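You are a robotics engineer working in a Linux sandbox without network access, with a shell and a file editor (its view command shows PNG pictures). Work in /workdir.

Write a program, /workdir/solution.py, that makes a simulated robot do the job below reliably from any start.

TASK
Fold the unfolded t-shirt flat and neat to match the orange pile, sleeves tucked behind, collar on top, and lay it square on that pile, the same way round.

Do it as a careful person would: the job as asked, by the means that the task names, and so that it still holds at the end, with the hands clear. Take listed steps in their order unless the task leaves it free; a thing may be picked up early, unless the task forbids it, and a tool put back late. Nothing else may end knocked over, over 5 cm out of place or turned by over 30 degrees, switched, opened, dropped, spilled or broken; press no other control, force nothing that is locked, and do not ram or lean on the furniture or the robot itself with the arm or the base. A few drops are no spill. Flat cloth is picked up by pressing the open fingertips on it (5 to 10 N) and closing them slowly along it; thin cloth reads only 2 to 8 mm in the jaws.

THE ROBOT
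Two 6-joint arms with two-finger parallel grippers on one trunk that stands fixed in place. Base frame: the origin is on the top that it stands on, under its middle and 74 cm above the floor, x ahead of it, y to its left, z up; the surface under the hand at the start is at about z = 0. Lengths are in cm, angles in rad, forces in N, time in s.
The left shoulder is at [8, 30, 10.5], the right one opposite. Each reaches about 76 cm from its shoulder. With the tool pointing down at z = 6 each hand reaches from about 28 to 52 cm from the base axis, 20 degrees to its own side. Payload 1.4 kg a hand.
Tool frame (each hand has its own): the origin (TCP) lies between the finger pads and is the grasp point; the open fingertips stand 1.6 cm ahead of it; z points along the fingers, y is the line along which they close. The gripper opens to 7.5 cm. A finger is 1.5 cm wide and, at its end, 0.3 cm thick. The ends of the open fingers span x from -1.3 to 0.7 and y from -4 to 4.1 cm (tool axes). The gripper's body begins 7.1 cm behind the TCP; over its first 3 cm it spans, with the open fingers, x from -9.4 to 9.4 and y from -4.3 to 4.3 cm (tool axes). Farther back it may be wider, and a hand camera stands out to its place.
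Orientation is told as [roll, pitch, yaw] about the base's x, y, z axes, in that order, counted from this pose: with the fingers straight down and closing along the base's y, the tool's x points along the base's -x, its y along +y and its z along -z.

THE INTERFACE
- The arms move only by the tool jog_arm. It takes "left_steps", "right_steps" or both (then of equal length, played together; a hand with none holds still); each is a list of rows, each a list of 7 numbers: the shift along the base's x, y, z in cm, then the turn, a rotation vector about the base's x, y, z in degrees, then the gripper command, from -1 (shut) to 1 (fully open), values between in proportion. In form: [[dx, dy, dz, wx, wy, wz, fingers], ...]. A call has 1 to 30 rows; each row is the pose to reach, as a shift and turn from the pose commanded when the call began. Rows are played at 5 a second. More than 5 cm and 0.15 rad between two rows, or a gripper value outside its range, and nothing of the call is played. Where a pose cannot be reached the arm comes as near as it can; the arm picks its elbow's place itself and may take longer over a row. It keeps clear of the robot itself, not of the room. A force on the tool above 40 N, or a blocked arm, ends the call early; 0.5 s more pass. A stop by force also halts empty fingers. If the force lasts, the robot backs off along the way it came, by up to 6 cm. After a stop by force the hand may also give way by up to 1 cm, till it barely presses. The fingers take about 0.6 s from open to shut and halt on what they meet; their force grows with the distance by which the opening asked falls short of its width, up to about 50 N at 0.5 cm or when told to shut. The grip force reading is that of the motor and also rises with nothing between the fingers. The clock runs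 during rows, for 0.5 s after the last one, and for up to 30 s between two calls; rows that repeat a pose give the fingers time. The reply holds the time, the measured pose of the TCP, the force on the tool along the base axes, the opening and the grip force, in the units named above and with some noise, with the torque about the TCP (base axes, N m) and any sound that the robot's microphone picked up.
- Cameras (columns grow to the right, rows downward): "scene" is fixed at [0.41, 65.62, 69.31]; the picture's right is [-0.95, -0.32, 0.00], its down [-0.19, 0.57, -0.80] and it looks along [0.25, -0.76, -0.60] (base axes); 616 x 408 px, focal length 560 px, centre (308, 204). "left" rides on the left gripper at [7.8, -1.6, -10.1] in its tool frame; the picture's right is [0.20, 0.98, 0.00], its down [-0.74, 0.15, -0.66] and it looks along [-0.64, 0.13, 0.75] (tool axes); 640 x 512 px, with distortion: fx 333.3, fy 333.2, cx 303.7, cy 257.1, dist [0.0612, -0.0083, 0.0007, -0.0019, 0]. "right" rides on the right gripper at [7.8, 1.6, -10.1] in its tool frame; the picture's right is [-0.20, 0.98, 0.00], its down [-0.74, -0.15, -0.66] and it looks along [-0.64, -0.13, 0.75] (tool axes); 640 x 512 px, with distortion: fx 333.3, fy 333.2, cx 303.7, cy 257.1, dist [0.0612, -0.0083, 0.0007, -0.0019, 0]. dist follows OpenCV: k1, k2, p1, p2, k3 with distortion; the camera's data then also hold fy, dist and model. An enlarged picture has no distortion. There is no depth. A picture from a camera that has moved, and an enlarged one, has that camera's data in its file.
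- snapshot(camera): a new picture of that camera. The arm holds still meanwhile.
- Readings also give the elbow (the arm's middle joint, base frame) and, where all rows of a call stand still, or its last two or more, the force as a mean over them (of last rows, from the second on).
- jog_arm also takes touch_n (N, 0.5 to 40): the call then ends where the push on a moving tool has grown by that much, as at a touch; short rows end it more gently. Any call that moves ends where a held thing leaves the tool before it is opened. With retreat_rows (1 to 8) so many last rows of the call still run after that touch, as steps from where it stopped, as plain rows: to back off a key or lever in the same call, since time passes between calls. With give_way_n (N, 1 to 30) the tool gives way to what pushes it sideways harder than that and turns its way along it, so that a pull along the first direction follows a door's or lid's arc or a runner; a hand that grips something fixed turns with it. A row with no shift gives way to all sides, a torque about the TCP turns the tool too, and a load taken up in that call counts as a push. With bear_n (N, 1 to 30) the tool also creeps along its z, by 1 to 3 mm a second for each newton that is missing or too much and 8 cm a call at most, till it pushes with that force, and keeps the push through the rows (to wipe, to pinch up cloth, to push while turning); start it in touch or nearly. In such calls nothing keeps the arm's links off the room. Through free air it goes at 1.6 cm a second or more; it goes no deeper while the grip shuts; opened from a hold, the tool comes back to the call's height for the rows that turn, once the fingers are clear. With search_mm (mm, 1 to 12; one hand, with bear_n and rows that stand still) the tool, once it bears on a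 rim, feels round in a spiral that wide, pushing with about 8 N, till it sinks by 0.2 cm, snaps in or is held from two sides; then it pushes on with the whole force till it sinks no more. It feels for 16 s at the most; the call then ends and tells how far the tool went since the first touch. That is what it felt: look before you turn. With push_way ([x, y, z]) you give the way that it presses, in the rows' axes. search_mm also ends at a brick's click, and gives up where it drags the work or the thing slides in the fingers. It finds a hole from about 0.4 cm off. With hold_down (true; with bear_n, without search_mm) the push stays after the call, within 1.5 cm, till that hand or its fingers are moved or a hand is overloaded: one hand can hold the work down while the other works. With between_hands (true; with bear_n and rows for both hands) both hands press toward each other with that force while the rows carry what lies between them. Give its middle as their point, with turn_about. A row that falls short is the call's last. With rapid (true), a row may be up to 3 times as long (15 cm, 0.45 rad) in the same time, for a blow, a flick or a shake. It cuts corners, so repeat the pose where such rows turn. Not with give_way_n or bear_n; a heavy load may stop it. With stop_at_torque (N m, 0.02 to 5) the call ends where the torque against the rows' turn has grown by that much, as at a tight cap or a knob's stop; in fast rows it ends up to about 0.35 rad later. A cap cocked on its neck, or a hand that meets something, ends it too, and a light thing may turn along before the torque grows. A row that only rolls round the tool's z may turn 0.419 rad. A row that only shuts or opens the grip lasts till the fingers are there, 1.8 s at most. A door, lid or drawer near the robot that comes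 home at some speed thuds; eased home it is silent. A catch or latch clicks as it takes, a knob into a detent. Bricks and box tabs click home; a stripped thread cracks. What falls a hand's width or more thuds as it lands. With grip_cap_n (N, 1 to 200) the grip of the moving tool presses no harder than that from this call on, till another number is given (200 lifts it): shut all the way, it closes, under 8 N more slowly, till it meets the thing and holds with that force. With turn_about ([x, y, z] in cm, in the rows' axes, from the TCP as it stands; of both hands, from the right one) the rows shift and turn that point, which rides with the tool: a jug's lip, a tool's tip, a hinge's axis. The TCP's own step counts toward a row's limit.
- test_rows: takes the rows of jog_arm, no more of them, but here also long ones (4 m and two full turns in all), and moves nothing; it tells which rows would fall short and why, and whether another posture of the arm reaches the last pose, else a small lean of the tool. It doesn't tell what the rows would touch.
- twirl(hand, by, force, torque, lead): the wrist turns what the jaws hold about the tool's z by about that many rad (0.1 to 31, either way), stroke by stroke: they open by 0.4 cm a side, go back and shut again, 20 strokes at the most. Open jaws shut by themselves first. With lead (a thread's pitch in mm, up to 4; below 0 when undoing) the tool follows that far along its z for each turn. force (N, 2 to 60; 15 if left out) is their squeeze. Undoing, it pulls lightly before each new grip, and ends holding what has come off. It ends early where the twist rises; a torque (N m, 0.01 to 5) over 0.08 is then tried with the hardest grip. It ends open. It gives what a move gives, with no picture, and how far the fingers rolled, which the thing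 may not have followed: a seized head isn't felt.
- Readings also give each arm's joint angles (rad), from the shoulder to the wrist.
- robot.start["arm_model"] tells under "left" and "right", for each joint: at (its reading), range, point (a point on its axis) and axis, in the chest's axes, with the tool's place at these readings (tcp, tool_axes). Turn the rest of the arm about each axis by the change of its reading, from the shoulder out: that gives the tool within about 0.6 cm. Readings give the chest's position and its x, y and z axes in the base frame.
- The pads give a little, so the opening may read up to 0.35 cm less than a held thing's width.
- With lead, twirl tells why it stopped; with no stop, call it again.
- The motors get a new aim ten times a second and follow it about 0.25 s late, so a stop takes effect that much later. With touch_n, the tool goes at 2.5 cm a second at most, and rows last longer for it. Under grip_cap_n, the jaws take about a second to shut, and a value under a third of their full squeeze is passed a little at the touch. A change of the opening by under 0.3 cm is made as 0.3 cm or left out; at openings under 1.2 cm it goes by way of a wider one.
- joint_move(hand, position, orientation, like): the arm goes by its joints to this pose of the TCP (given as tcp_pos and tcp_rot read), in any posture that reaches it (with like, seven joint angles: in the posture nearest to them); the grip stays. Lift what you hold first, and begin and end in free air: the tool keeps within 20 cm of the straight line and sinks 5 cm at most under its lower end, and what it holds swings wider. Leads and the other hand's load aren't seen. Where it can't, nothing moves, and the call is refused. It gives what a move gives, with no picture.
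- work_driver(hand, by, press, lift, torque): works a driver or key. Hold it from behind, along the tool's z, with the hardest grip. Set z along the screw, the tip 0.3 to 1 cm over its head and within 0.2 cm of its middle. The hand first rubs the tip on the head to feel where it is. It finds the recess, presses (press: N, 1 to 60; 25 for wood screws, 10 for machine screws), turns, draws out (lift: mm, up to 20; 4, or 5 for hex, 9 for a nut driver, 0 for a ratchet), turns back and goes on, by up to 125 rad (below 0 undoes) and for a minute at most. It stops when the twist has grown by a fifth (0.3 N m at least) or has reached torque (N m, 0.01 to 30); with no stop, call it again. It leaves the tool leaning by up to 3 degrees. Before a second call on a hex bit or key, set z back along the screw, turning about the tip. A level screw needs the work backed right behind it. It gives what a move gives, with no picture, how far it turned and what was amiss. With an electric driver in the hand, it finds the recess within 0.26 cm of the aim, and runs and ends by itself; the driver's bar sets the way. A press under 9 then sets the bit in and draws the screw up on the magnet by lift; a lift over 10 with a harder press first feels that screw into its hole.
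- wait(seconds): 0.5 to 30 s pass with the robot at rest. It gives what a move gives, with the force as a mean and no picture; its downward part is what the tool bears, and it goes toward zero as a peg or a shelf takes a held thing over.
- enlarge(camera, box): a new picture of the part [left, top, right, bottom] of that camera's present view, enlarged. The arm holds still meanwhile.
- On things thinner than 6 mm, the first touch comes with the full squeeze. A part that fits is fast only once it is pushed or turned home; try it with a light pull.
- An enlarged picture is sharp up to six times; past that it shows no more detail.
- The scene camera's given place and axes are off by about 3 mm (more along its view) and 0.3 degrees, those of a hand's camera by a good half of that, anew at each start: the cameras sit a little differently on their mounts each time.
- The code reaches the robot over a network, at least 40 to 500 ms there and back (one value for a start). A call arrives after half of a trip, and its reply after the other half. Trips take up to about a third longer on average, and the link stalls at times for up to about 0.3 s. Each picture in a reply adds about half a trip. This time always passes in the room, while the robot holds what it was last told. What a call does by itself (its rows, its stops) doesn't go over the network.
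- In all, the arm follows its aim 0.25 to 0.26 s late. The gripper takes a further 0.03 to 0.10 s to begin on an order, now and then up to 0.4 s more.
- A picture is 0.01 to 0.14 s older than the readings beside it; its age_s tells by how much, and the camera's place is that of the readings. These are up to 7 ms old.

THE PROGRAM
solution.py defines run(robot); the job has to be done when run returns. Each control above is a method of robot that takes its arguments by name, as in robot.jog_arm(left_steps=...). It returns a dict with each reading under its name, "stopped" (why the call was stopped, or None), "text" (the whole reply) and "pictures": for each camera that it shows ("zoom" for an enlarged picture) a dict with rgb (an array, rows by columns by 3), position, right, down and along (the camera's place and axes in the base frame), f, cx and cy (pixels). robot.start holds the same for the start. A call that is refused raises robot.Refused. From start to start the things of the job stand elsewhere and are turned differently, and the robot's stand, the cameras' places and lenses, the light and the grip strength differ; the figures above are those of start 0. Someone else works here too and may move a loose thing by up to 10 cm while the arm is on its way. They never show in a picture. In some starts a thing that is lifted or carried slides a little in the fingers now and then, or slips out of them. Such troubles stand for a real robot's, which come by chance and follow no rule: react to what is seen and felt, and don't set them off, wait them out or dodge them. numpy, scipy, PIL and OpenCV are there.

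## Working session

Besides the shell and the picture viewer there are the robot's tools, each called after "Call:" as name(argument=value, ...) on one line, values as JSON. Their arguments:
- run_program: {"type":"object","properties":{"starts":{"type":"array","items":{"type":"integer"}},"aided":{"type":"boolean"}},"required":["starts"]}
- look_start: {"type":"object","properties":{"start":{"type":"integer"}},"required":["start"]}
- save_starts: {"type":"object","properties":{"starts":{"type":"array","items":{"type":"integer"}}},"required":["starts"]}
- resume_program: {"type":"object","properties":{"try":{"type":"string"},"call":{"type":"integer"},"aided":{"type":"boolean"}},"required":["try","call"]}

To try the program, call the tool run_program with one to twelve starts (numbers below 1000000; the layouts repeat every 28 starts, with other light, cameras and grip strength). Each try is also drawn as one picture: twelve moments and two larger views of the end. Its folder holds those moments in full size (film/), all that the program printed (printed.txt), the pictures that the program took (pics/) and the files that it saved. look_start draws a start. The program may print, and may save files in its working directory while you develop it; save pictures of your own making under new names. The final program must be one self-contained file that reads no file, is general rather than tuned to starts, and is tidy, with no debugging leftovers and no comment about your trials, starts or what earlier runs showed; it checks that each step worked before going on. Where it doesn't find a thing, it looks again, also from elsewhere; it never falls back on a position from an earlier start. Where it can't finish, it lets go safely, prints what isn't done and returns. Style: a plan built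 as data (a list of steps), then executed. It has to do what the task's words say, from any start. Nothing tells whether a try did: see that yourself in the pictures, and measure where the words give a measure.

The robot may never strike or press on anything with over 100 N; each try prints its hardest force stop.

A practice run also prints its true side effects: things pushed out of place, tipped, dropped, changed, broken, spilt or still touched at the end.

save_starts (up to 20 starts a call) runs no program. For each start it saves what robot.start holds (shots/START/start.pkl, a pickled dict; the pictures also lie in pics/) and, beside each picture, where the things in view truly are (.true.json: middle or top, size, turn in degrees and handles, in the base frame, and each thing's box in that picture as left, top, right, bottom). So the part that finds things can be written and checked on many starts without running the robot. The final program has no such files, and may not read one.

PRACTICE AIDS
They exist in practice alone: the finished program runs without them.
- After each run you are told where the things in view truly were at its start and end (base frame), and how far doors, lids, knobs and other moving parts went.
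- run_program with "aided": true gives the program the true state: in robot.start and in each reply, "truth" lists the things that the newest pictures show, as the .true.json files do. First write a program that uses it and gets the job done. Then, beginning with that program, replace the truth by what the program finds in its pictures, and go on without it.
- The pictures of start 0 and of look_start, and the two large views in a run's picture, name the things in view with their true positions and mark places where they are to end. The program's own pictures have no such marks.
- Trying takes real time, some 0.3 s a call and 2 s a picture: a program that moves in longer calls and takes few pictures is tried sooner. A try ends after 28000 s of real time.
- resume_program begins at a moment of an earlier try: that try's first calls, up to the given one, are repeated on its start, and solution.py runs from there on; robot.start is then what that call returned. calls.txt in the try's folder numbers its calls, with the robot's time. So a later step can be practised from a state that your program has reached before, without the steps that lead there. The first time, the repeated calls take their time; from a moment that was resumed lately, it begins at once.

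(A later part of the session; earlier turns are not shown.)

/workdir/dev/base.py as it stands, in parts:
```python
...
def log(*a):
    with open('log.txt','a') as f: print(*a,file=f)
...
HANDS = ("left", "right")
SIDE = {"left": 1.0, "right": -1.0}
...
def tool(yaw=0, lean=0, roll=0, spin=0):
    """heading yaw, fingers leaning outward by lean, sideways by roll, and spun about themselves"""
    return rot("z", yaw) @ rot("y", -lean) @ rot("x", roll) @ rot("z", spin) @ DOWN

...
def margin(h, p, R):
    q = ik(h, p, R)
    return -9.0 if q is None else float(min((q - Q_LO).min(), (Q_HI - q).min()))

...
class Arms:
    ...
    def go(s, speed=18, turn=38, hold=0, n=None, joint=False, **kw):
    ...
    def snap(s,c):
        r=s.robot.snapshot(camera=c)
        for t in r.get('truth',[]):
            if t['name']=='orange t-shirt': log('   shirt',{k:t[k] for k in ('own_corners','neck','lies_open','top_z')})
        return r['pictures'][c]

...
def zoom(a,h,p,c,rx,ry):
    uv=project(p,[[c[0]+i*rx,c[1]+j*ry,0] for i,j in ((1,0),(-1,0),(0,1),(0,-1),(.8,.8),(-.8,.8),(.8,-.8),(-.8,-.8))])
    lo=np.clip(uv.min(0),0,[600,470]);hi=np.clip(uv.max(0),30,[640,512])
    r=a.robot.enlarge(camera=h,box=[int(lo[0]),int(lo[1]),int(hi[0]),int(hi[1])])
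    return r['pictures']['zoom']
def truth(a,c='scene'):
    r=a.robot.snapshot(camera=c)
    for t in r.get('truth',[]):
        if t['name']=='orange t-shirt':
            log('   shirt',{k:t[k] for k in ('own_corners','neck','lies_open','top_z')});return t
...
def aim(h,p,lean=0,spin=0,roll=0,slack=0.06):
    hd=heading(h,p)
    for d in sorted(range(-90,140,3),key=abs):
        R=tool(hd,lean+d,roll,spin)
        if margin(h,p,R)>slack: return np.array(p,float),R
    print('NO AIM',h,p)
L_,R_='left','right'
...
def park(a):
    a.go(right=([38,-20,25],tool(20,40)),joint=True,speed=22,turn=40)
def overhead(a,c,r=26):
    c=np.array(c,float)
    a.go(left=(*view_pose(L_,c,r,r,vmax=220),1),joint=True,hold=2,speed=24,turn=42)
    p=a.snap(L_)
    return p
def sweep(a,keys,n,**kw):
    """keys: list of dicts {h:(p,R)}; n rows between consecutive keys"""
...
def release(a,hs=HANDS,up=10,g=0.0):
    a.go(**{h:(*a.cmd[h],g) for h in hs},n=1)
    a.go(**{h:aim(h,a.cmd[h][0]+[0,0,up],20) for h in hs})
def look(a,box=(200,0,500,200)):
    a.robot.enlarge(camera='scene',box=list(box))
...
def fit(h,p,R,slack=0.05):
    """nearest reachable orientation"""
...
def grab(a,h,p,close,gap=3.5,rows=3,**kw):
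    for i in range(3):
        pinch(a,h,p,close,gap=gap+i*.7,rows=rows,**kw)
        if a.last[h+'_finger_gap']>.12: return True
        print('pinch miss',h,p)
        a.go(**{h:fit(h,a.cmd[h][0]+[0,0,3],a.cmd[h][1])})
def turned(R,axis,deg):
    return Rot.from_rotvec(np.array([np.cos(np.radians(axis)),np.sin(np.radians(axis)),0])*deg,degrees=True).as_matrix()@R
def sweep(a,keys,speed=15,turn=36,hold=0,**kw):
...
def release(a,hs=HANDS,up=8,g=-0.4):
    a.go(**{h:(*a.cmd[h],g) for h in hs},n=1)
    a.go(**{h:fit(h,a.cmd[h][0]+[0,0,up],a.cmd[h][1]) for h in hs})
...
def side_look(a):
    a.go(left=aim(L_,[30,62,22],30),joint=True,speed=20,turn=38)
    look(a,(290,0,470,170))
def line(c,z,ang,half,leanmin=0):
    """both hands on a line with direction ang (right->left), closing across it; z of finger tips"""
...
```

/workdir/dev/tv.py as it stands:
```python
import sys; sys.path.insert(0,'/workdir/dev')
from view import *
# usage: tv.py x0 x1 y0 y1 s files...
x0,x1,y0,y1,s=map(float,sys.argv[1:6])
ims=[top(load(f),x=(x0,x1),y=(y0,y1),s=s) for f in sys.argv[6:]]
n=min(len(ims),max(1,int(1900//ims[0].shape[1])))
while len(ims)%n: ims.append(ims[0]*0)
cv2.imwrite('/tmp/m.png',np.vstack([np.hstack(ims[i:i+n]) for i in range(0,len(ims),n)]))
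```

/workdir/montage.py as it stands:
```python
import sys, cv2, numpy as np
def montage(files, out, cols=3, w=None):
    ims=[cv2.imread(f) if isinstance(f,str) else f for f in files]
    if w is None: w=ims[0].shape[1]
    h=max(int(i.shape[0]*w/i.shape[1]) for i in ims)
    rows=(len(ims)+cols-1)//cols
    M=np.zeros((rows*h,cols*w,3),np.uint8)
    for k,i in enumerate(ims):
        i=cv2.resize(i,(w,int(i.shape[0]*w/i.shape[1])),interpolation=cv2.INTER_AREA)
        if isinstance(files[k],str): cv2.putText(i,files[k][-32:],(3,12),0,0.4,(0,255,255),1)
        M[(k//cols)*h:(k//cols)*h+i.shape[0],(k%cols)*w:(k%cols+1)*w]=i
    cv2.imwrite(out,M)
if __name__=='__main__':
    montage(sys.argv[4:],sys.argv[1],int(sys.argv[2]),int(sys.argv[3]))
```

Call:
resume_program(try="runs/020_start27", call=109, aided=true)

```text
start 27: the program ran to its end; ended at 184 s after 5 calls; force stops 0; side effects: class tee is still touched; picture: runs/024_start27/film.png
truly, at the start (base frame, cm): orange t-shirt middle [20.2, -8.1, 3.9], its own corners (two of the hem, then the upper outer ends) [[21.4, -2.8, 0.5], [22.0, -9.3, 0.6], [23.6, -16.1, 0.5], [15.0, -2.1, 0.5]], the middle of its top edge [21.6, -13.5, 4.5], 17% lying open; red napkin middle [43.3, -31.1, 2.0], its own corners [[35.5, -36.4, 2.3], [51.3, -37.0, 0.7], [51.2, -24.7, 0.5], [35.8, -24.8, 1.0]], 24% lying open; napkin tub middle [43.3, -24.5, 3.0], turned -90.0 degrees; green napkin middle [43.4, -17.8, 2.0], its own corners [[36.3, -26.6, 0.6], [50.9, -25.8, 0.6], [51.2, -12.2, 0.7], [35.4, -12.8, 0.5]], 27% lying open; laundry tub middle [20.6, -8.0, 3.5], turned -81.0 degrees
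truly, at the end (base frame, cm): orange t-shirt middle [40.9, 26.9, 0.5], its own corners (two of the hem, then the upper outer ends) [[64.7, 41.9, 0.2], [57.4, 14.5, 0.2], [28.6, 5.3, 1.3], [31.0, 49.7, 0.1]], the middle of its top edge [21.9, 26.9, 0.2], 92% lying open; laundry tub middle [20.6, -8.0, 3.5], turned -81.0 degrees; green napkin middle [43.4, -17.8, 2.0], its own corners [[36.3, -26.6, 0.6], [50.9, -25.8, 0.6], [51.2, -12.2, 0.7], [35.4, -12.8, 0.5]], 27% lying open
   >> 184.2 ['left hand out of reach, approached as far as the arm can: row 6 (row 6: the arm would meet the other arm; short by 1.7 cm and 0.017 rad)']
```

```bash
cd /workdir && R=$(ls -d runs/* | tail -1) && grep -v level $R/log.txt | cut -c1-170 | grep -v 'gap [23]'; python3 montage.py /tmp/m.png 4 480 $(ls $R/pics/*.png | tail -8); tail -1 $R/calls.txt
```

```text
t=170.6 real 2.0/3.8 left cmd [50. 45. 25.] at [49.9, 44.79, 24.99] F [7.1, 3.1, 5.4] gap 7.49 0.0
t=182.4 real 27.9/7.2 right cmd [25.  18.6  2.1] at [25.04, 18.66, 2.53] F [-0.4, 3.1, 11.5] gap 0.36 16.2
t=184.2 real 8.0/1.8 left cmd [58.  17.   9.5] at [57.56, 28.47, 16.24] F [0.3, -0.6, 1.3] gap 4.61 0.0
114 184.2 s jog_arm
```

View /tmp/m.png

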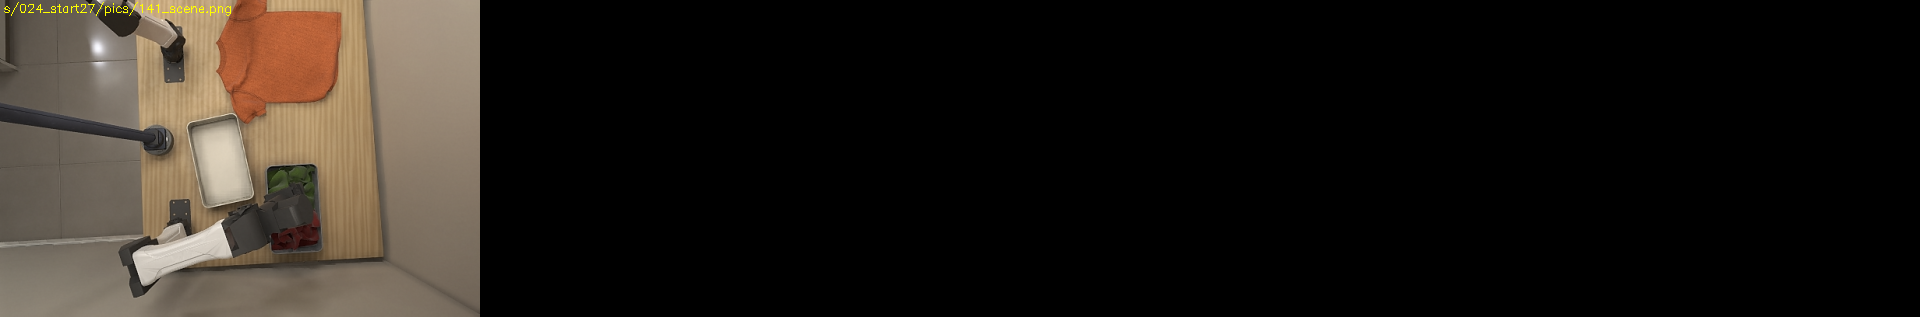

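```bash
cd /workdir && cat dev/base.py > solution.py; cat >> solution.py <<'E'
def run(robot):
    a=Arms(robot)
    grab(a,L_,[58.5,17],88,gap=3.2)
    S=np.array([25.5,18.7])
    sweep(a,[{L_:fit(L_,np.r_[S+31*np.array([np.cos(np.radians(t)),np.sin(np.radians(t))]),z],tool(t))} for t,z in ((5,8),(25,10),(48,10))])
    look(a,(290,0,470,170))
    grab(a,R_,[26,18.5],88,gap=3.2,prefer=-70)
    half=16.5
    sweep(a,[line((40,26),12,55,half),line((45,22),24,75,half),line((48,22),34,90,half)],hold=3)
    truth(a);a.snap(L_);a.snap(R_)
    sweep(a,[line((50,22),32,90,half),line((42,22),24,90,half),line((35,22),17.5,90,half)],hold=1,speed=12)
    truth(a)
    sweep(a,[line((42,22),16,90,half),line((50,22),9,90,half),line((58,22),1.5,90,half)],hold=1,speed=12)
    truth(a)
    release(a)
    park(a)
    side_look(a);truth(a)
E
```

```text
(no output)
```

Call:
resume_program(try="runs/020_start27", call=109, aided=true)

```text
start 27: the program ran to its end; ended at 211 s after 22 calls; force stops 0; side effects: none; picture: runs/025_start27/film.png
truly, at the start (base frame, cm): orange t-shirt middle [20.2, -8.1, 3.9], its own corners (two of the hem, then the upper outer ends) [[21.4, -2.8, 0.5], [22.0, -9.3, 0.6], [23.6, -16.1, 0.5], [15.0, -2.1, 0.5]], the middle of its top edge [21.6, -13.5, 4.5], 17% lying open; red napkin middle [43.3, -31.1, 2.0], its own corners [[35.5, -36.4, 2.3], [51.3, -37.0, 0.7], [51.2, -24.7, 0.5], [35.8, -24.8, 1.0]], 24% lying open; napkin tub middle [43.3, -24.5, 3.0], turned -90.0 degrees; green napkin middle [43.4, -17.8, 2.0], its own corners [[36.3, -26.6, 0.6], [50.9, -25.8, 0.6], [51.2, -12.2, 0.7], [35.4, -12.8, 0.5]], 27% lying open; laundry tub middle [20.6, -8.0, 3.5], turned -81.0 degrees
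truly, at the end (base frame, cm): orange t-shirt middle [50.1, 21.5, 0.9], its own corners (two of the hem, then the upper outer ends) [[40.4, 43.5, 0.2], [52.4, 38.7, 0.2], [51.1, 8.9, 1.2], [45.3, 14.8, 0.8]], the middle of its top edge [49.3, 1.7, 0.2], 53% lying open; folded orange t-shirt middle [19.0, 69.3, 3.1], turned -87.0 degrees; green napkin middle [43.4, -17.8, 2.0], its own corners [[36.3, -26.6, 0.6], [50.9, -25.8, 0.6], [51.2, -12.2, 0.7], [35.4, -12.8, 0.5]], 27% lying open; napkin tub middle [43.3, -24.5, 3.0], turned -90.0 degrees; folded orange t-shirt middle [20.1, 69.8, 1.0], turned -90.0 degrees; red napkin middle [43.3, -31.1, 2.0], its own corners [[35.5, -36.4, 2.3], [51.3, -37.0, 0.7], [51.2, -24.7, 0.5], [35.8, -24.8, 1.0]], 24% lying open; laundry tub middle [20.6, -8.0, 3.5], turned -81.0 degrees; towel tub middle [43.3, 87.5, 3.0], turned -90.0 degrees; blue tea towel middle [43.7, 87.7, 2.0], its own corners [[51.2, 78.5, 1.2], [47.4, 98.1, 0.5], [35.8, 97.5, 2.2], [35.4, 78.4, 4.4]], 25% lying open
```

```bash
cd /workdir && R=$(ls -d runs/* | tail -1) && grep -v level $R/log.txt | cut -c1-170 | grep -v 'gap [23]'; python3 montage.py /tmp/m.png 4 480 $(ls $R/pics/*.png | tail -8); tail -1 $R/calls.txt
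```

```text
t=180.4 real 24.8/7.3 left cmd [58.  17.   2.1] at [58.19, 16.67, 1.38] F [0.8, -0.6, 7.7] gap 0.32 8.1
t=183.4 real 10.0/3.0 left cmd [46.2 41.7 10. ] at [46.0, 42.0, 9.38] F [-7.6, -3.5, -3.1] gap 0.32 7.0
t=191.1 real 9.3/2.8 right cmd [25.5 18.4  2.1] at [25.59, 18.97, 2.56] F [0.7, 4.8, 9.3] gap 0.22 43.7
t=196.0 real 15.8/4.9 left cmd [47.  38.3 35.2] at [46.52, 38.31, 34.36] F [-1.3, -1.1, -2.2] gap 0.29 5.8
t=196.0 real 15.8/4.9 right cmd [46.9  4.6 34.8] at [46.75, 4.18, 33.86] F [0.6, 2.1, 1.2] gap 0.22 43.9
   shirt {'own_corners': [[47.1, 46.8, 10.3], [49.5, 39.7, 29.5], [51.4, 9.5, 23.1], [43.7, 15.2, 0.6]], 'neck': [48.3, 2.7, 21.9], 'lies_open': 0.15, 'top_z': 35.5}
   shirt {'own_corners': [[47.1, 46.8, 10.3], [49.5, 39.7, 29.5], [51.6, 9.5, 23.1], [43.7, 15.2, 0.6]], 'neck': [48.3, 2.7, 21.9], 'lies_open': 0.15, 'top_z': 35.5}
   shirt {'own_corners': [[47.0, 46.8, 10.3], [49.5, 39.7, 29.5], [51.8, 9.5, 23.2], [43.7, 15.2, 0.6]], 'neck': [48.3, 2.7, 21.9], 'lies_open': 0.15, 'top_z': 35.5}
t=199.3 real 8.3/3.3 left cmd [34.8 38.4 19.1] at [34.39, 38.23, 18.47] F [2.6, -0.8, 0.4] gap 0.29 5.9
t=199.3 real 8.3/3.3 right cmd [34.7  5.1 19. ] at [34.8, 4.95, 18.4] F [0.9, 3.2, 2.2] gap 0.22 43.4
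   shirt {'own_corners': [[39.7, 43.8, 0.2], [36.3, 39.4, 11.3], [38.3, 9.1, 6.3], [43.8, 15.0, 0.4]], 'neck': [36.8, 1.7, 7.5], 'lies_open': 0.34, 'top_z': 18.2}
t=202.8 real 9.6/3.5 left cmd [57.8 38.5  3.1] at [57.34, 38.52, 2.71] F [-0.1, -0.4, 1.2] gap 0.29 5.7
t=202.8 real 9.6/3.5 right cmd [57.3  5.   2.8] at [57.25, 4.92, 2.7] F [-6.3, -1.6, 4.0] gap 0.22 43.3
   shirt {'own_corners': [[40.4, 43.5, 0.2], [52.6, 38.8, 0.2], [51.2, 8.7, 1.4], [45.4, 14.8, 0.8]], 'neck': [49.3, 1.6, 0.2], 'lies_open': 0.51, 'top_z': 3.4}
   shirt {'own_corners': [[40.4, 43.5, 0.2], [52.4, 38.7, 0.2], [51.1, 8.9, 1.2], [45.3, 14.8, 0.8]], 'neck': [49.3, 1.7, 0.2], 'lies_open': 0.53, 'top_z': 3.4}
131 210.7 s snapshot
```

View /tmp/m.png

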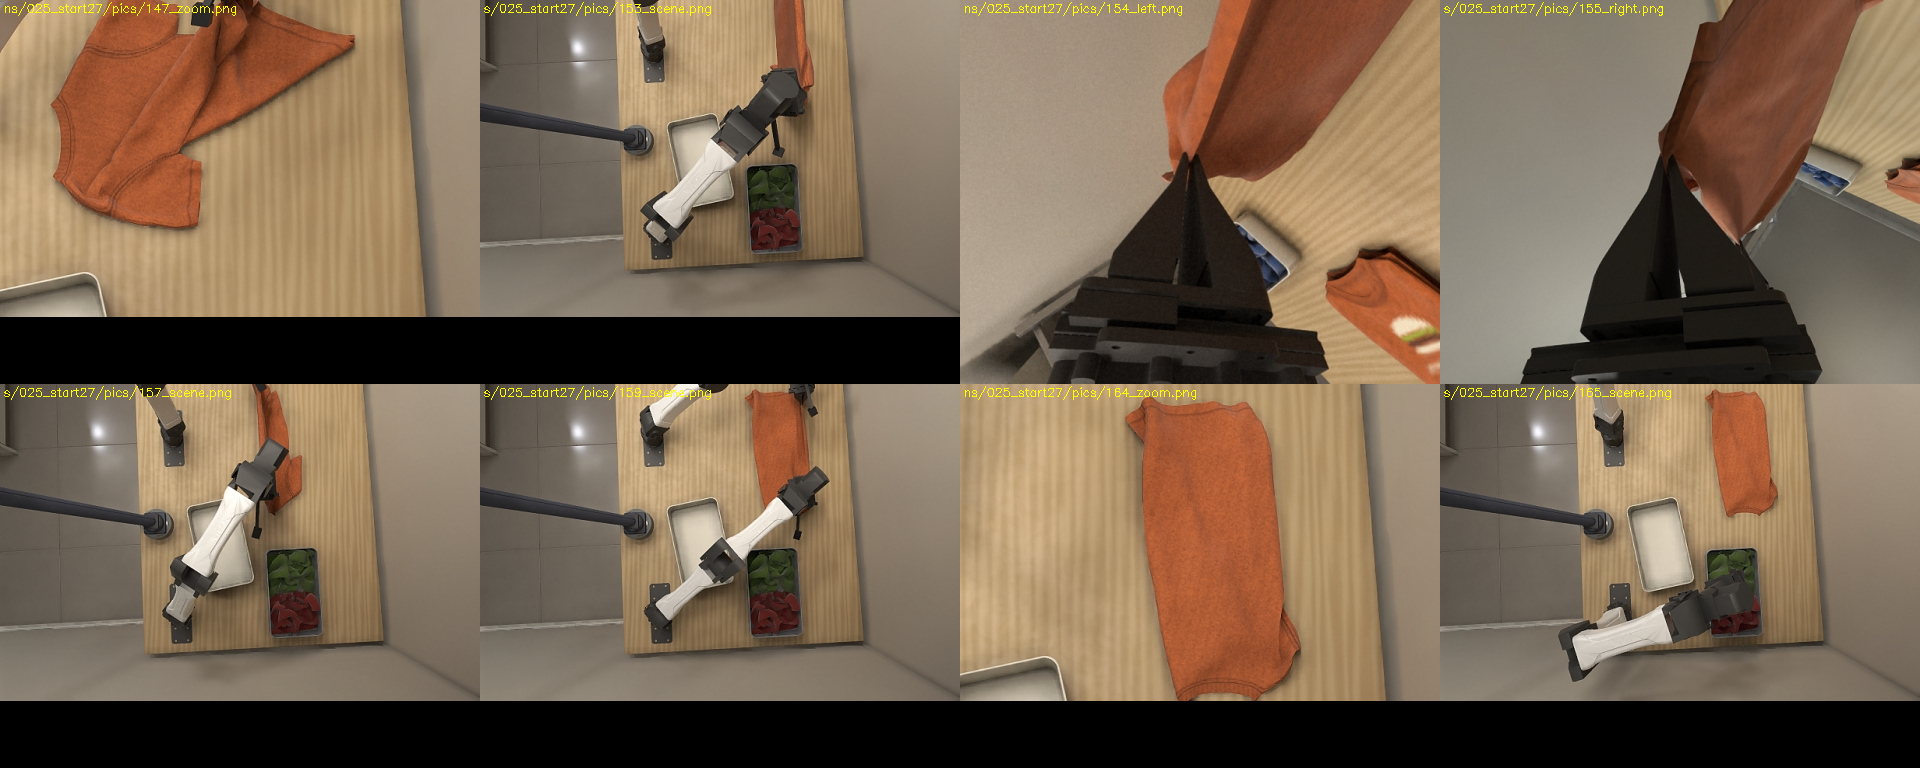

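```bash
cd /workdir
cat dev/base.py > solution.py; cat >> solution.py <<'E'
def tipat(h,tip,R):
    p,R=fit(h,np.array(tip)+[0,0,1.6],R)
    return {h:fit(h,np.array(tip)-R[:,2]*1.6,R,0.03)}
def run(robot):
    a=Arms(robot)
    grab(a,L_,[48.7,21.5],90,gap=4)
    print(a.last['text'])
    sweep(a,[tipat(L_,[48,21.5,10],tool(0))]);look(a,(290,0,470,170))
    sweep(a,[tipat(L_,[46,21.5,27],tool(0))],hold=2);look(a,(290,0,470,170))
    a.go(right=aim(R_,[30,0,20],60),joint=True);a.snap(R_)
    sweep(a,[tipat(L_,[40,45,28],tool(45)),tipat(L_,[31,70,27],tool(93))],hold=3);truth(a)
    sweep(a,[tipat(L_,[30,70,24],tool(93)),tipat(L_,[18,69.3,15],tool(93)),tipat(L_,[9,69,6],tool(93))],speed=12);truth(a);a.snap(L_)
    release(a,[L_])
    p=overhead(a,(20,69),16);zoom(a,L_,p,(20,69),17,17)
E
```

```text
(no output)
```

Call:
resume_program(try="runs/025_start27", call=131, aided=true)

```text
start 27: the program ran to its end; ended at 238 s after 19 calls; force stops 0; side effects: none; picture: runs/026_start27/film.png
truly, at the start (base frame, cm): orange t-shirt middle [20.2, -8.1, 3.9], its own corners (two of the hem, then the upper outer ends) [[21.4, -2.8, 0.5], [22.0, -9.3, 0.6], [23.6, -16.1, 0.5], [15.0, -2.1, 0.5]], the middle of its top edge [21.6, -13.5, 4.5], 17% lying open; red napkin middle [43.3, -31.1, 2.0], its own corners [[35.5, -36.4, 2.3], [51.3, -37.0, 0.7], [51.2, -24.7, 0.5], [35.8, -24.8, 1.0]], 24% lying open; napkin tub middle [43.3, -24.5, 3.0], turned -90.0 degrees; green napkin middle [43.4, -17.8, 2.0], its own corners [[36.3, -26.6, 0.6], [50.9, -25.8, 0.6], [51.2, -12.2, 0.7], [35.4, -12.8, 0.5]], 27% lying open; laundry tub middle [20.6, -8.0, 3.5], turned -81.0 degrees
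truly, at the end (base frame, cm): orange t-shirt middle [17.7, 73.2, 6.2], its own corners (two of the hem, then the upper outer ends) [[30.3, 67.3, 4.6], [23.9, 76.6, 4.3], [28.9, 74.8, 4.7], [14.3, 69.5, 6.8]], the middle of its top edge [24.7, 76.7, 7.3], 21% lying open; laundry tub middle [20.6, -8.0, 3.5], turned -81.0 degrees; green napkin middle [43.4, -17.8, 2.0], its own corners [[36.3, -26.6, 0.6], [50.9, -25.8, 0.6], [51.2, -12.2, 0.7], [35.4, -12.8, 0.5]], 27% lying open; folded orange t-shirt middle [19.0, 69.3, 3.1], turned -87.0 degrees; napkin tub middle [43.3, -24.5, 3.0], turned -90.0 degrees; folded orange t-shirt middle [20.1, 69.8, 1.0], turned -90.0 degrees; red napkin middle [43.3, -31.1, 2.0], its own corners [[35.5, -36.4, 2.3], [51.3, -37.0, 0.7], [51.2, -24.7, 0.5], [35.8, -24.8, 1.0]], 24% lying open
time: 218.2
left_tcp_pos: [48.63, 21.13, 2.08]
left_tcp_rot: [-0.023, -0.009, 0.003]
left_force: [6.5, -2.0, 9.3]
left_mean force: [1.36, -0.57, 6.65]
left_moment: [-0.06, -0.08, 0.0]
left_finger_gap: 0.4
left_grip_force: 49.7
left_joint angles: [0.178, 0.881, 0.0, 0.976, 1.272, 1.55, 0.183]
left_elbow: [28.01, 26.01, 27.3]
right_tcp_pos: [37.88, -20.6, 24.22]
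right_tcp_rot: [-0.007, -0.703, 0.351]
right_force: [0.2, 0.7, 1.2]
right_mean force: [1.08, 0.6, 0.68]
right_moment: [-0.01, -0.06, -0.04]
right_finger_gap: 2.23
right_grip_force: 0.0
right_joint angles: [0.272, -0.173, 0.0, 1.623, 0.99, 1.527, -0.059]
right_elbow: [3.59, -30.7, 36.49]
left joints allow a turn about the tool's z of: [2.269, -1.92]
chest position: [-0.01, -0.0, 10.5]
chest axes: [[1.0, 0.0, 0.0001], [0.0, 1.0, 0.0001], [-0.0001, -0.0001, 1.0]]
hardest press of base, trunk or arm so far: 43 N
stops so far: 2
```

```bash
cd /workdir && R=$(ls -d runs/* | tail -1) && grep -v level $R/log.txt | cut -c1-170 | grep -v 'gap [23]'; python3 montage.py /tmp/m.png 4 480 $(ls $R/pics/*.png | tail -8); tail -1 $R/calls.txt
```

```text
t=218.2 real 14.7/2.8 left cmd [48.7 21.5  2.2] at [48.63, 21.13, 2.08] F [6.5, -2.0, 9.3] gap 0.4 49.7
t=219.7 real 7.1/1.5 left cmd [47.8 21.5 11.6] at [47.69, 21.91, 10.97] F [8.2, -1.5, 3.1] gap 0.4 49.8
t=221.9 real 9.4/2.2 left cmd [45.1 21.7 28.3] at [45.12, 22.08, 27.71] F [-1.4, -0.2, -2.5] gap 0.4 50.2
t=223.9 real 8.3/2.0 right cmd [30. -0. 20.] at [30.0, -0.08, 20.04] F [2.7, 3.3, 2.3] gap 0.0 35.5
   shirt {'own_corners': [[45.2, 23.9, 1.3], [51.4, 26.8, 4.9], [50.2, 20.6, 7.1], [44.9, 19.8, 21.4]], 'neck': [54.5, 16.0, 13.7], 'lies_open': 0.13, 'top_z': 29.9}
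t=228.6 real 22.6/4.7 left cmd [30.5 69.2 28.3] at [30.29, 69.41, 27.59] F [0.8, 3.2, 1.9] gap 0.29 50.0
   shirt {'own_corners': [[31.5, 67.9, 2.8], [24.4, 76.8, 4.3], [30.3, 75.8, 6.5], [31.4, 71.2, 21.3]], 'neck': [34.9, 80.7, 13.4], 'lies_open': 0.13, 'top_z': 29.4}
t=232.2 real 21.0/3.6 left cmd [ 9.  69.   7.6] at [9.57, 69.43, 7.3] F [2.1, -6.1, 1.6] gap 0.29 50.0
   shirt {'own_corners': [[30.2, 67.3, 4.6], [23.9, 76.6, 4.3], [28.8, 74.8, 5.0], [13.9, 69.6, 6.7]], 'neck': [24.3, 76.6, 7.5], 'lies_open': 0.21, 'top_z': 9.9}
   shirt {'own_corners': [[30.2, 67.3, 4.6], [23.9, 76.6, 4.3], [28.8, 74.8, 5.0], [13.9, 69.6, 6.7]], 'neck': [24.3, 76.6, 7.5], 'lies_open': 0.21, 'top_z': 9.9}
t=238.2 real 3.2/3.6 left cmd [15.2 69.5 31.9] at [15.15, 69.92, 31.37] F [1.4, -1.1, -1.7] gap 7.49 0.0
   shirt {'own_corners': [[30.3, 67.3, 4.6], [23.9, 76.6, 4.3], [28.9, 74.8, 4.7], [14.3, 69.5, 6.8]], 'neck': [24.7, 76.7, 7.3], 'lies_open': 0.21, 'top_z': 9.8}
150 238.3 s enlarge
```

View /tmp/m.png

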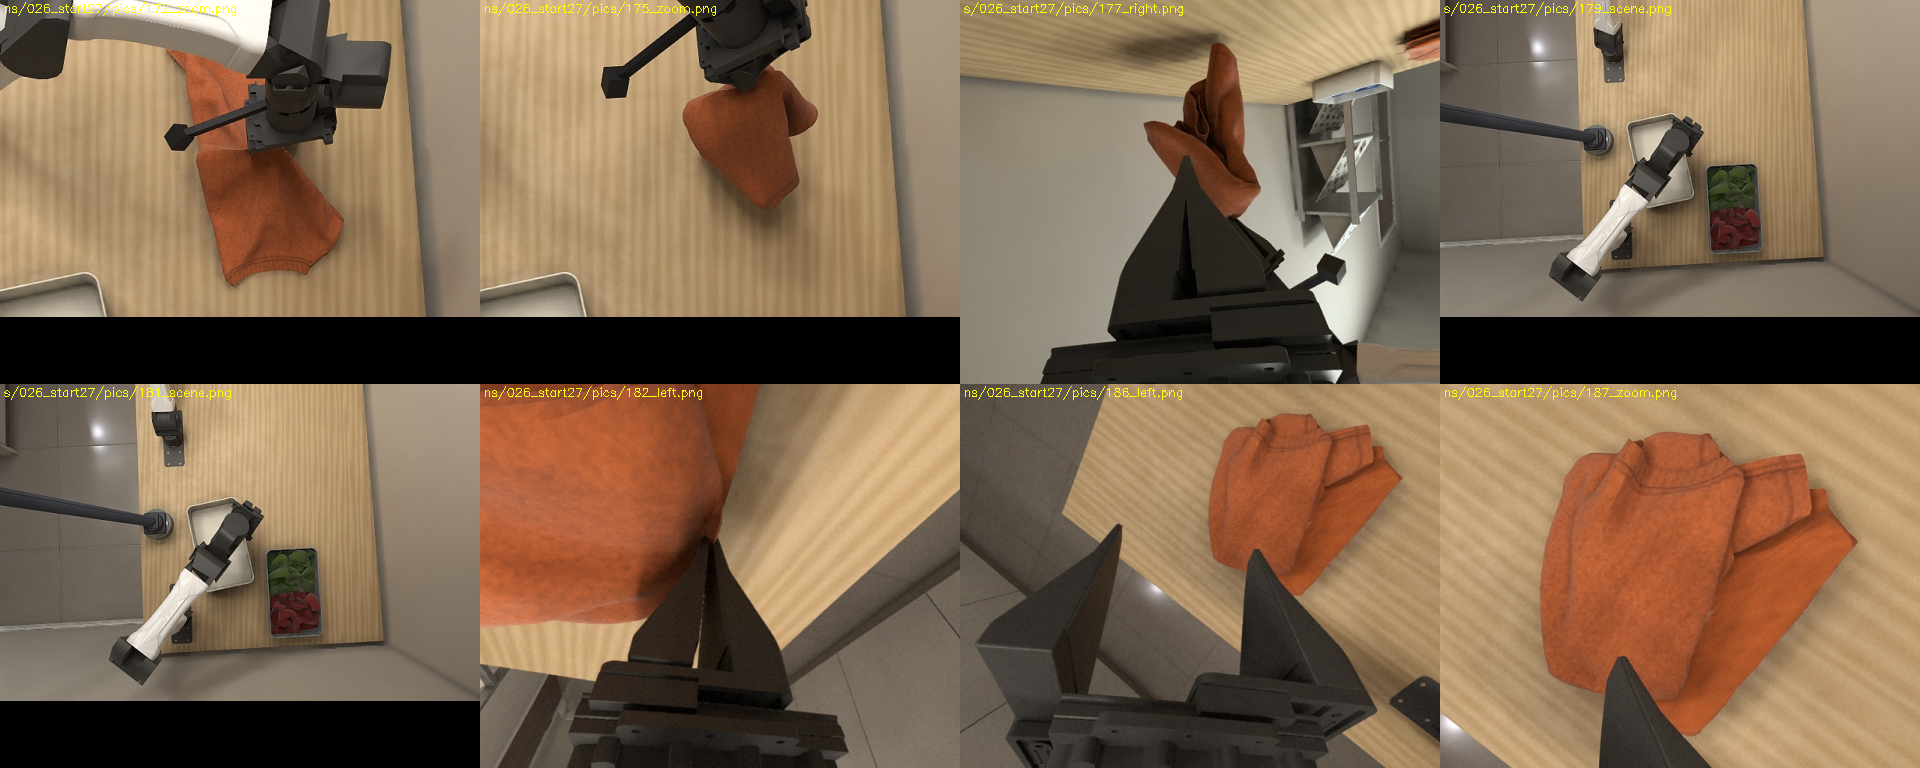

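```bash
cd /workdir && cat >> dev/base.py <<'E'
_rng=np.random.default_rng(0)
_D=_rng.standard_normal((1500,3));_D*=(_rng.uniform(0,1,1500)**.7*np.radians(100)/np.linalg.norm(_D,axis=1))[:,None]
_D=np.r_[np.zeros((1,3)),_D[np.argsort(np.linalg.norm(_D,axis=1))]]
def near(h,tip,R,slack=0.05):
    tip=np.array(tip,float)
    ok=lambda R1:margin(h,tip-R1[:,2]*1.6,R1)>slack
    best=None
    for d in _D:
        if ok(Rot.from_rotvec(d).as_matrix()@R): best=d;break
    if best is None: print('NO NEAR',tip);raise SystemExit
    for s in (.2,.1,.05,.02):
        for d in best+_rng.standard_normal((80,3))*s:
            if np.linalg.norm(d)<np.linalg.norm(best) and ok(Rot.from_rotvec(d).as_matrix()@R): best=d
    R1=Rot.from_rotvec(best).as_matrix()@R
    log('near',tip,np.degrees(best).round())
    return {h:(tip-R1[:,2]*1.6,R1)}
E
cat dev/base.py > solution.py; cat >> solution.py <<'E'
def run(robot):
    a=Arms(robot)
    grab(a,L_,[49.2,5.5],90,gap=3.5)
    T=lambda yaw,t:turned(tool(yaw),yaw,-t)
    sweep(a,[near(L_,[49,12,15],T(0,20)),near(L_,[48,25,32],T(30,40)),near(L_,[42,42,43],T(70,60))],hold=2)
    a.go(right=aim(R_,[30,0,20],70),joint=True);a.snap(R_)
    sweep(a,[near(L_,[31,70,43],T(93,60))],hold=4);truth(a)
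    sweep(a,[near(L_,[30,70,40],T(93,60)),near(L_,[20,69.3,31],T(93,50)),near(L_,[9,69,22],T(93,50))],speed=12);truth(a)
    sweep(a,[near(L_,[15,69,19],T(93,35)),near(L_,[22,69.3,13],T(93,20)),near(L_,[26,69.5,6],T(93,0))],speed=12);truth(a)
    release(a,[L_])
    p=overhead(a,(20,69),16);zoom(a,L_,p,(20,69),17,17)
E
```

```text
(no output)
```

Call:
resume_program(try="runs/025_start27", call=131, aided=true)

```text
start 27: the program ran to its end; ended at 258 s after 21 calls; force stops 0; side effects: none; picture: runs/027_start27/film.png
truly, at the start (base frame, cm): orange t-shirt middle [20.2, -8.1, 3.9], its own corners (two of the hem, then the upper outer ends) [[21.4, -2.8, 0.5], [22.0, -9.3, 0.6], [23.6, -16.1, 0.5], [15.0, -2.1, 0.5]], the middle of its top edge [21.6, -13.5, 4.5], 17% lying open; red napkin middle [43.3, -31.1, 2.0], its own corners [[35.5, -36.4, 2.3], [51.3, -37.0, 0.7], [51.2, -24.7, 0.5], [35.8, -24.8, 1.0]], 24% lying open; napkin tub middle [43.3, -24.5, 3.0], turned -90.0 degrees; green napkin middle [43.4, -17.8, 2.0], its own corners [[36.3, -26.6, 0.6], [50.9, -25.8, 0.6], [51.2, -12.2, 0.7], [35.4, -12.8, 0.5]], 27% lying open; laundry tub middle [20.6, -8.0, 3.5], turned -81.0 degrees
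truly, at the end (base frame, cm): orange t-shirt middle [21.1, 71.4, 5.9], its own corners (two of the hem, then the upper outer ends) [[28.3, 59.5, 2.6], [28.5, 62.1, 4.3], [17.8, 77.1, 5.3], [14.2, 67.3, 4.3]], the middle of its top edge [21.7, 71.3, 6.6], 29% lying open; laundry tub middle [20.6, -8.0, 3.5], turned -81.0 degrees; green napkin middle [43.4, -17.8, 2.0], its own corners [[36.3, -26.6, 0.6], [50.9, -25.8, 0.6], [51.2, -12.2, 0.7], [35.4, -12.8, 0.5]], 27% lying open; folded orange t-shirt middle [19.0, 69.3, 3.1], turned -87.0 degrees; folded orange t-shirt middle [20.1, 69.8, 1.0], turned -90.0 degrees; napkin tub middle [43.3, -24.5, 3.0], turned -90.0 degrees; red napkin middle [43.3, -31.1, 2.0], its own corners [[35.5, -36.4, 2.3], [51.3, -37.0, 0.7], [51.2, -24.7, 0.5], [35.8, -24.8, 1.0]], 24% lying open
pinch miss left [49.2, 5.5]
```

```bash
cd /workdir && R=$(ls -d runs/* | tail -1) && grep -v level $R/log.txt | cut -c1-170 | grep -v 'gap [23]'; python3 montage.py /tmp/m.png 3 600 $(ls $R/pics/*.png | grep -v scene | tail -3); tail -1 $R/calls.txt
```

```text
t=224.0 real 32.5/7.4 left cmd [48.9  5.5  2.2] at [48.81, 5.73, 1.76] F [-6.3, 3.6, 6.7] gap 0.07 0.2
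t=224.7 real 3.6/0.7 left cmd [48.8  5.7  4.8] at [48.92, 5.57, 4.0] F [6.1, -3.6, -0.1] gap 0.07 0.1
t=225.7 real 0.7/1.0 left cmd [48.9  5.5  9.6] at [48.81, 5.19, 8.86] F [6.6, -2.5, 0.7] gap 4.21 0.1
t=227.1 real 1.7/1.4 left cmd [48.9  5.5  2.2] at [48.87, 5.25, 1.94] F [3.2, -2.5, 5.9] gap 4.21 0.1
t=230.2 real 12.7/3.1 left cmd [48.9  5.5  2.2] at [48.91, 5.28, 1.76] F [-2.3, 2.1, 7.2] gap 0.22 49.6
near [49. 12. 15.] [-5. -8.  3.]
near [48. 25. 32.] [ -3. -11.   8.]
near [42. 42. 43.] [-1. -5.  3.]
t=235.5 real 20.1/5.3 left cmd [40.6 42.4 43.7] at [40.56, 42.56, 42.83] F [2.2, 3.7, 3.4] gap 0.18 50.2
t=237.4 real 5.8/1.9 right cmd [30. -0. 20.] at [30.02, -0.09, 20.04] F [2.7, 2.2, 1.8] gap 0.0 35.9
   shirt {'own_corners': [[34.4, 45.3, 2.2], [37.0, 47.6, 2.1], [42.2, 46.2, 19.5], [34.0, 42.1, 21.8]], 'neck': [42.9, 42.6, 42.0], 'lies_open': 0.11, 'top_z': 43.8}
near [31. 70. 43.] [  8. -15.  11.]
t=241.0 real 11.6/3.6 left cmd [29.5 69.5 43.4] at [29.37, 69.5, 42.44] F [0.0, 3.0, 1.9] gap 0.18 50.4
   shirt {'own_corners': [[27.4, 59.9, 3.1], [28.6, 62.1, 4.3], [26.9, 73.3, 19.6], [26.4, 64.3, 21.4]], 'neck': [31.1, 71.9, 42.7], 'lies_open': 0.14, 'top_z': 43.2}
near [30. 70. 40.] [  3. -14.   9.]
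near [20.  69.3 31. ] [11. -7.  9.]
near [ 9. 69. 22.] [10. -0. 13.]
t=244.5 real 13.9/3.5 left cmd [ 7.8 68.5 23. ] at [7.78, 68.42, 22.41] F [-3.0, 6.3, 3.7] gap 0.18 50.0
   shirt {'own_corners': [[28.3, 59.5, 2.7], [28.5, 62.1, 4.3], [17.7, 76.9, 5.6], [14.3, 67.5, 4.3]], 'neck': [8.4, 71.0, 19.1], 'lies_open': 0.34, 'top_z': 21.3}
near [15. 69. 19.] [ 6. -2.  5.]
near [22.  69.3 13. ] [2. 0. 0.]
near [26.  69.5  6. ] [ 2. -1.  1.]
t=247.4 real 13.0/2.9 left cmd [26.  69.4  7.6] at [25.85, 69.29, 7.09] F [2.1, 4.5, 2.4] gap 0.18 50.0
   shirt {'own_corners': [[28.3, 59.5, 2.6], [28.5, 62.1, 4.3], [18.0, 77.0, 5.3], [14.3, 67.3, 4.4]], 'neck': [22.7, 71.4, 5.6], 'lies_open': 0.28, 'top_z': 11.3}
t=257.8 real 3.9/3.6 left cmd [15.2 69.5 31.9] at [15.08, 69.5, 31.18] F [0.5, -0.6, -1.6] gap 7.49 0.0
   shirt {'own_corners': [[28.3, 59.5, 2.6], [28.5, 62.1, 4.3], [17.8, 77.1, 5.3], [14.2, 67.3, 4.3]], 'neck': [21.7, 71.3, 6.6], 'lies_open': 0.29, 'top_z': 11.1}
152 258.0 s enlarge
```

View /tmp/m.png

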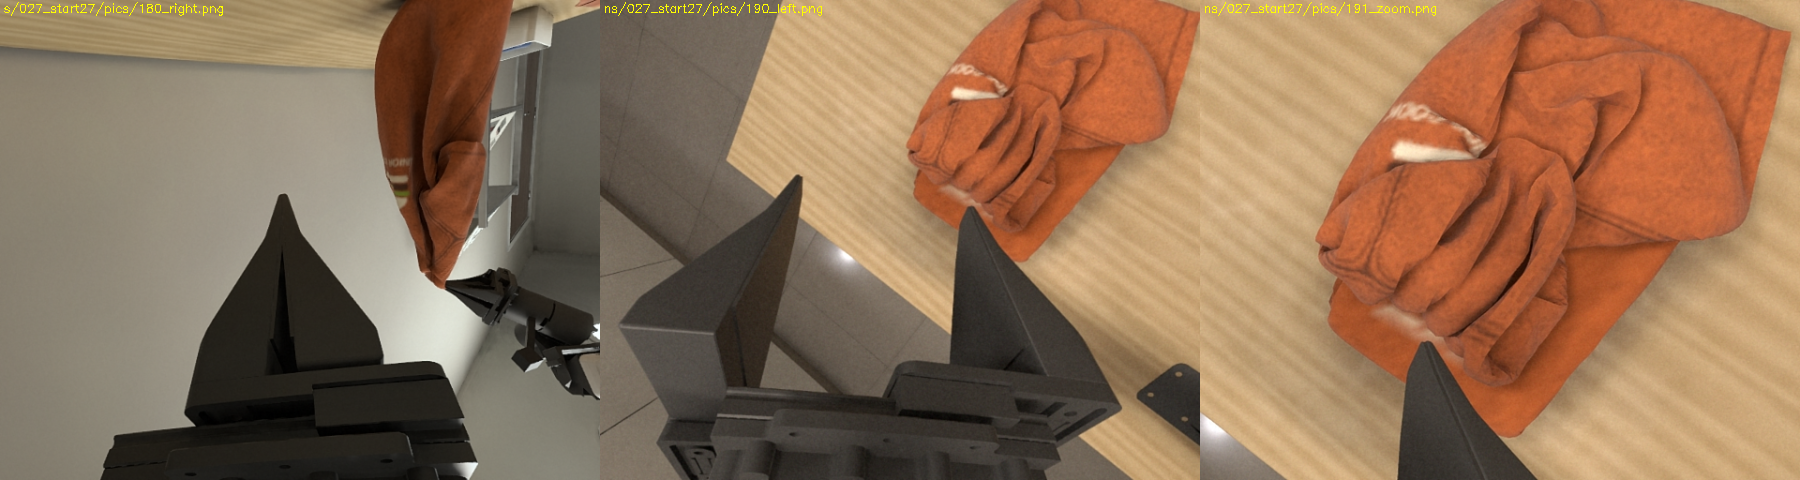

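```bash
cd /workdir
grep -n . runs/020_start27/calls.txt | sed -n '90,102p'; cat dev/base.py > solution.py; cat >> solution.py <<'E'
def run(robot):
    a=Arms(robot)
    sp={L_:36,R_:33}
    def two(c,z,half,lean,ang=-6,dz=1.5):
        u=np.array([-np.sin(np.radians(ang)),np.cos(np.radians(ang))])
        return {h:aim(h,np.r_[np.array(c)+u*half*SIDE[h],z-dz*SIDE[h]],lean,sp[h]) for h in HANDS}
    sweep(a,[two((61,21),40,14.8,75)],hold=4)
    truth(a)
    sweep(a,[two((61-35*t,21+7*t),39-36*t**1.2,14.6,75-65*t,dz=1.5*(1-t)) for t in (.25,.5,.75,1)])
    release(a)
    park(a)
    side_look(a);truth(a)
E
```

```text
90:90 123.1 s snapshot
91:91 123.2 s snapshot
92:92 126.5 s jog_arm
93:93 128.0 s jog_arm
94:94 140.0 s jog_arm
95:95 142.8 s jog_arm
96:96 144.1 s jog_arm
97:97 147.1 s jog_arm
98:98 151.4 s jog_arm
99:99 151.5 s snapshot
100:100 153.7 s jog_arm
101:101 153.7 s snapshot
102:102 158.1 s jog_arm
```

Call:
resume_program(try="runs/020_start27", call=99, aided=true)

```text
start 27: the program ran to its end; ended at 166 s after 9 calls; force stops 0; side effects: none; picture: runs/028_start27/film.png
truly, at the start (base frame, cm): orange t-shirt middle [20.2, -8.1, 3.9], its own corners (two of the hem, then the upper outer ends) [[21.4, -2.8, 0.5], [22.0, -9.3, 0.6], [23.6, -16.1, 0.5], [15.0, -2.1, 0.5]], the middle of its top edge [21.6, -13.5, 4.5], 17% lying open; red napkin middle [43.3, -31.1, 2.0], its own corners [[35.5, -36.4, 2.3], [51.3, -37.0, 0.7], [51.2, -24.7, 0.5], [35.8, -24.8, 1.0]], 24% lying open; napkin tub middle [43.3, -24.5, 3.0], turned -90.0 degrees; green napkin middle [43.4, -17.8, 2.0], its own corners [[36.3, -26.6, 0.6], [50.9, -25.8, 0.6], [51.2, -12.2, 0.7], [35.4, -12.8, 0.5]], 27% lying open; laundry tub middle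 [20.6, -8.0, 3.5], turned -81.0 degrees
truly, at the end (base frame, cm): orange t-shirt middle [38.9, 26.5, 0.6], its own corners (two of the hem, then the upper outer ends) [[59.4, 40.4, 1.1], [58.3, 10.8, 1.5], [29.8, 5.3, 2.9], [29.6, 47.9, 0.1]], the middle of its top edge [21.1, 27.7, 0.2], 89% lying open; green napkin middle [43.4, -17.8, 2.0], its own corners [[36.3, -26.6, 0.6], [50.9, -25.8, 0.6], [51.2, -12.2, 0.7], [35.4, -12.8, 0.5]], 27% lying open; folded orange t-shirt middle [19.0, 69.3, 3.1], turned -87.0 degrees; napkin tub middle [43.3, -24.5, 3.0], turned -90.0 degrees; folded orange t-shirt middle [20.1, 69.8, 1.0], turned -90.0 degrees; red napkin middle [43.3, -31.1, 2.0], its own corners [[35.5, -36.4, 2.3], [51.3, -37.0, 0.7], [51.2, -24.7, 0.5], [35.8, -24.8, 1.0]], 24% lying open; laundry tub middle [20.6, -8.0, 3.5], turned -81.0 degrees; towel tub middle [43.3, 87.5, 3.0], turned -90.0 degrees; blue tea towel middle [43.7, 87.7, 2.0], its own corners [[51.2, 78.5, 1.2], [47.4, 98.1, 0.5], [35.8, 97.5, 2.2], [35.4, 78.4, 4.4]], 25% lying open
```

```bash
cd /workdir && R=$(ls -d runs/* | tail -1) && grep shirt $R/log.txt | cut -c1-170; python3 dev/tv.py 15 70 0 52 12 $(ls $R/pics/*zoom.png | tail -1); tail -1 $R/calls.txt
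```

```text
   shirt {'own_corners': [[62.8, 39.4, 6.1], [60.5, 9.1, 4.3], [63.9, 2.8, 32.9], [60.4, 41.6, 39.9]], 'neck': [57.1, 20.7, 34.6], 'lies_open': 0.18, 'top_z': 42.3}
   shirt {'own_corners': [[59.4, 40.4, 1.1], [58.3, 10.8, 1.5], [29.8, 5.3, 2.9], [29.6, 47.9, 0.1]], 'neck': [21.1, 27.7, 0.2], 'lies_open': 0.89, 'top_z': 3.0}
108 165.5 s snapshot
```

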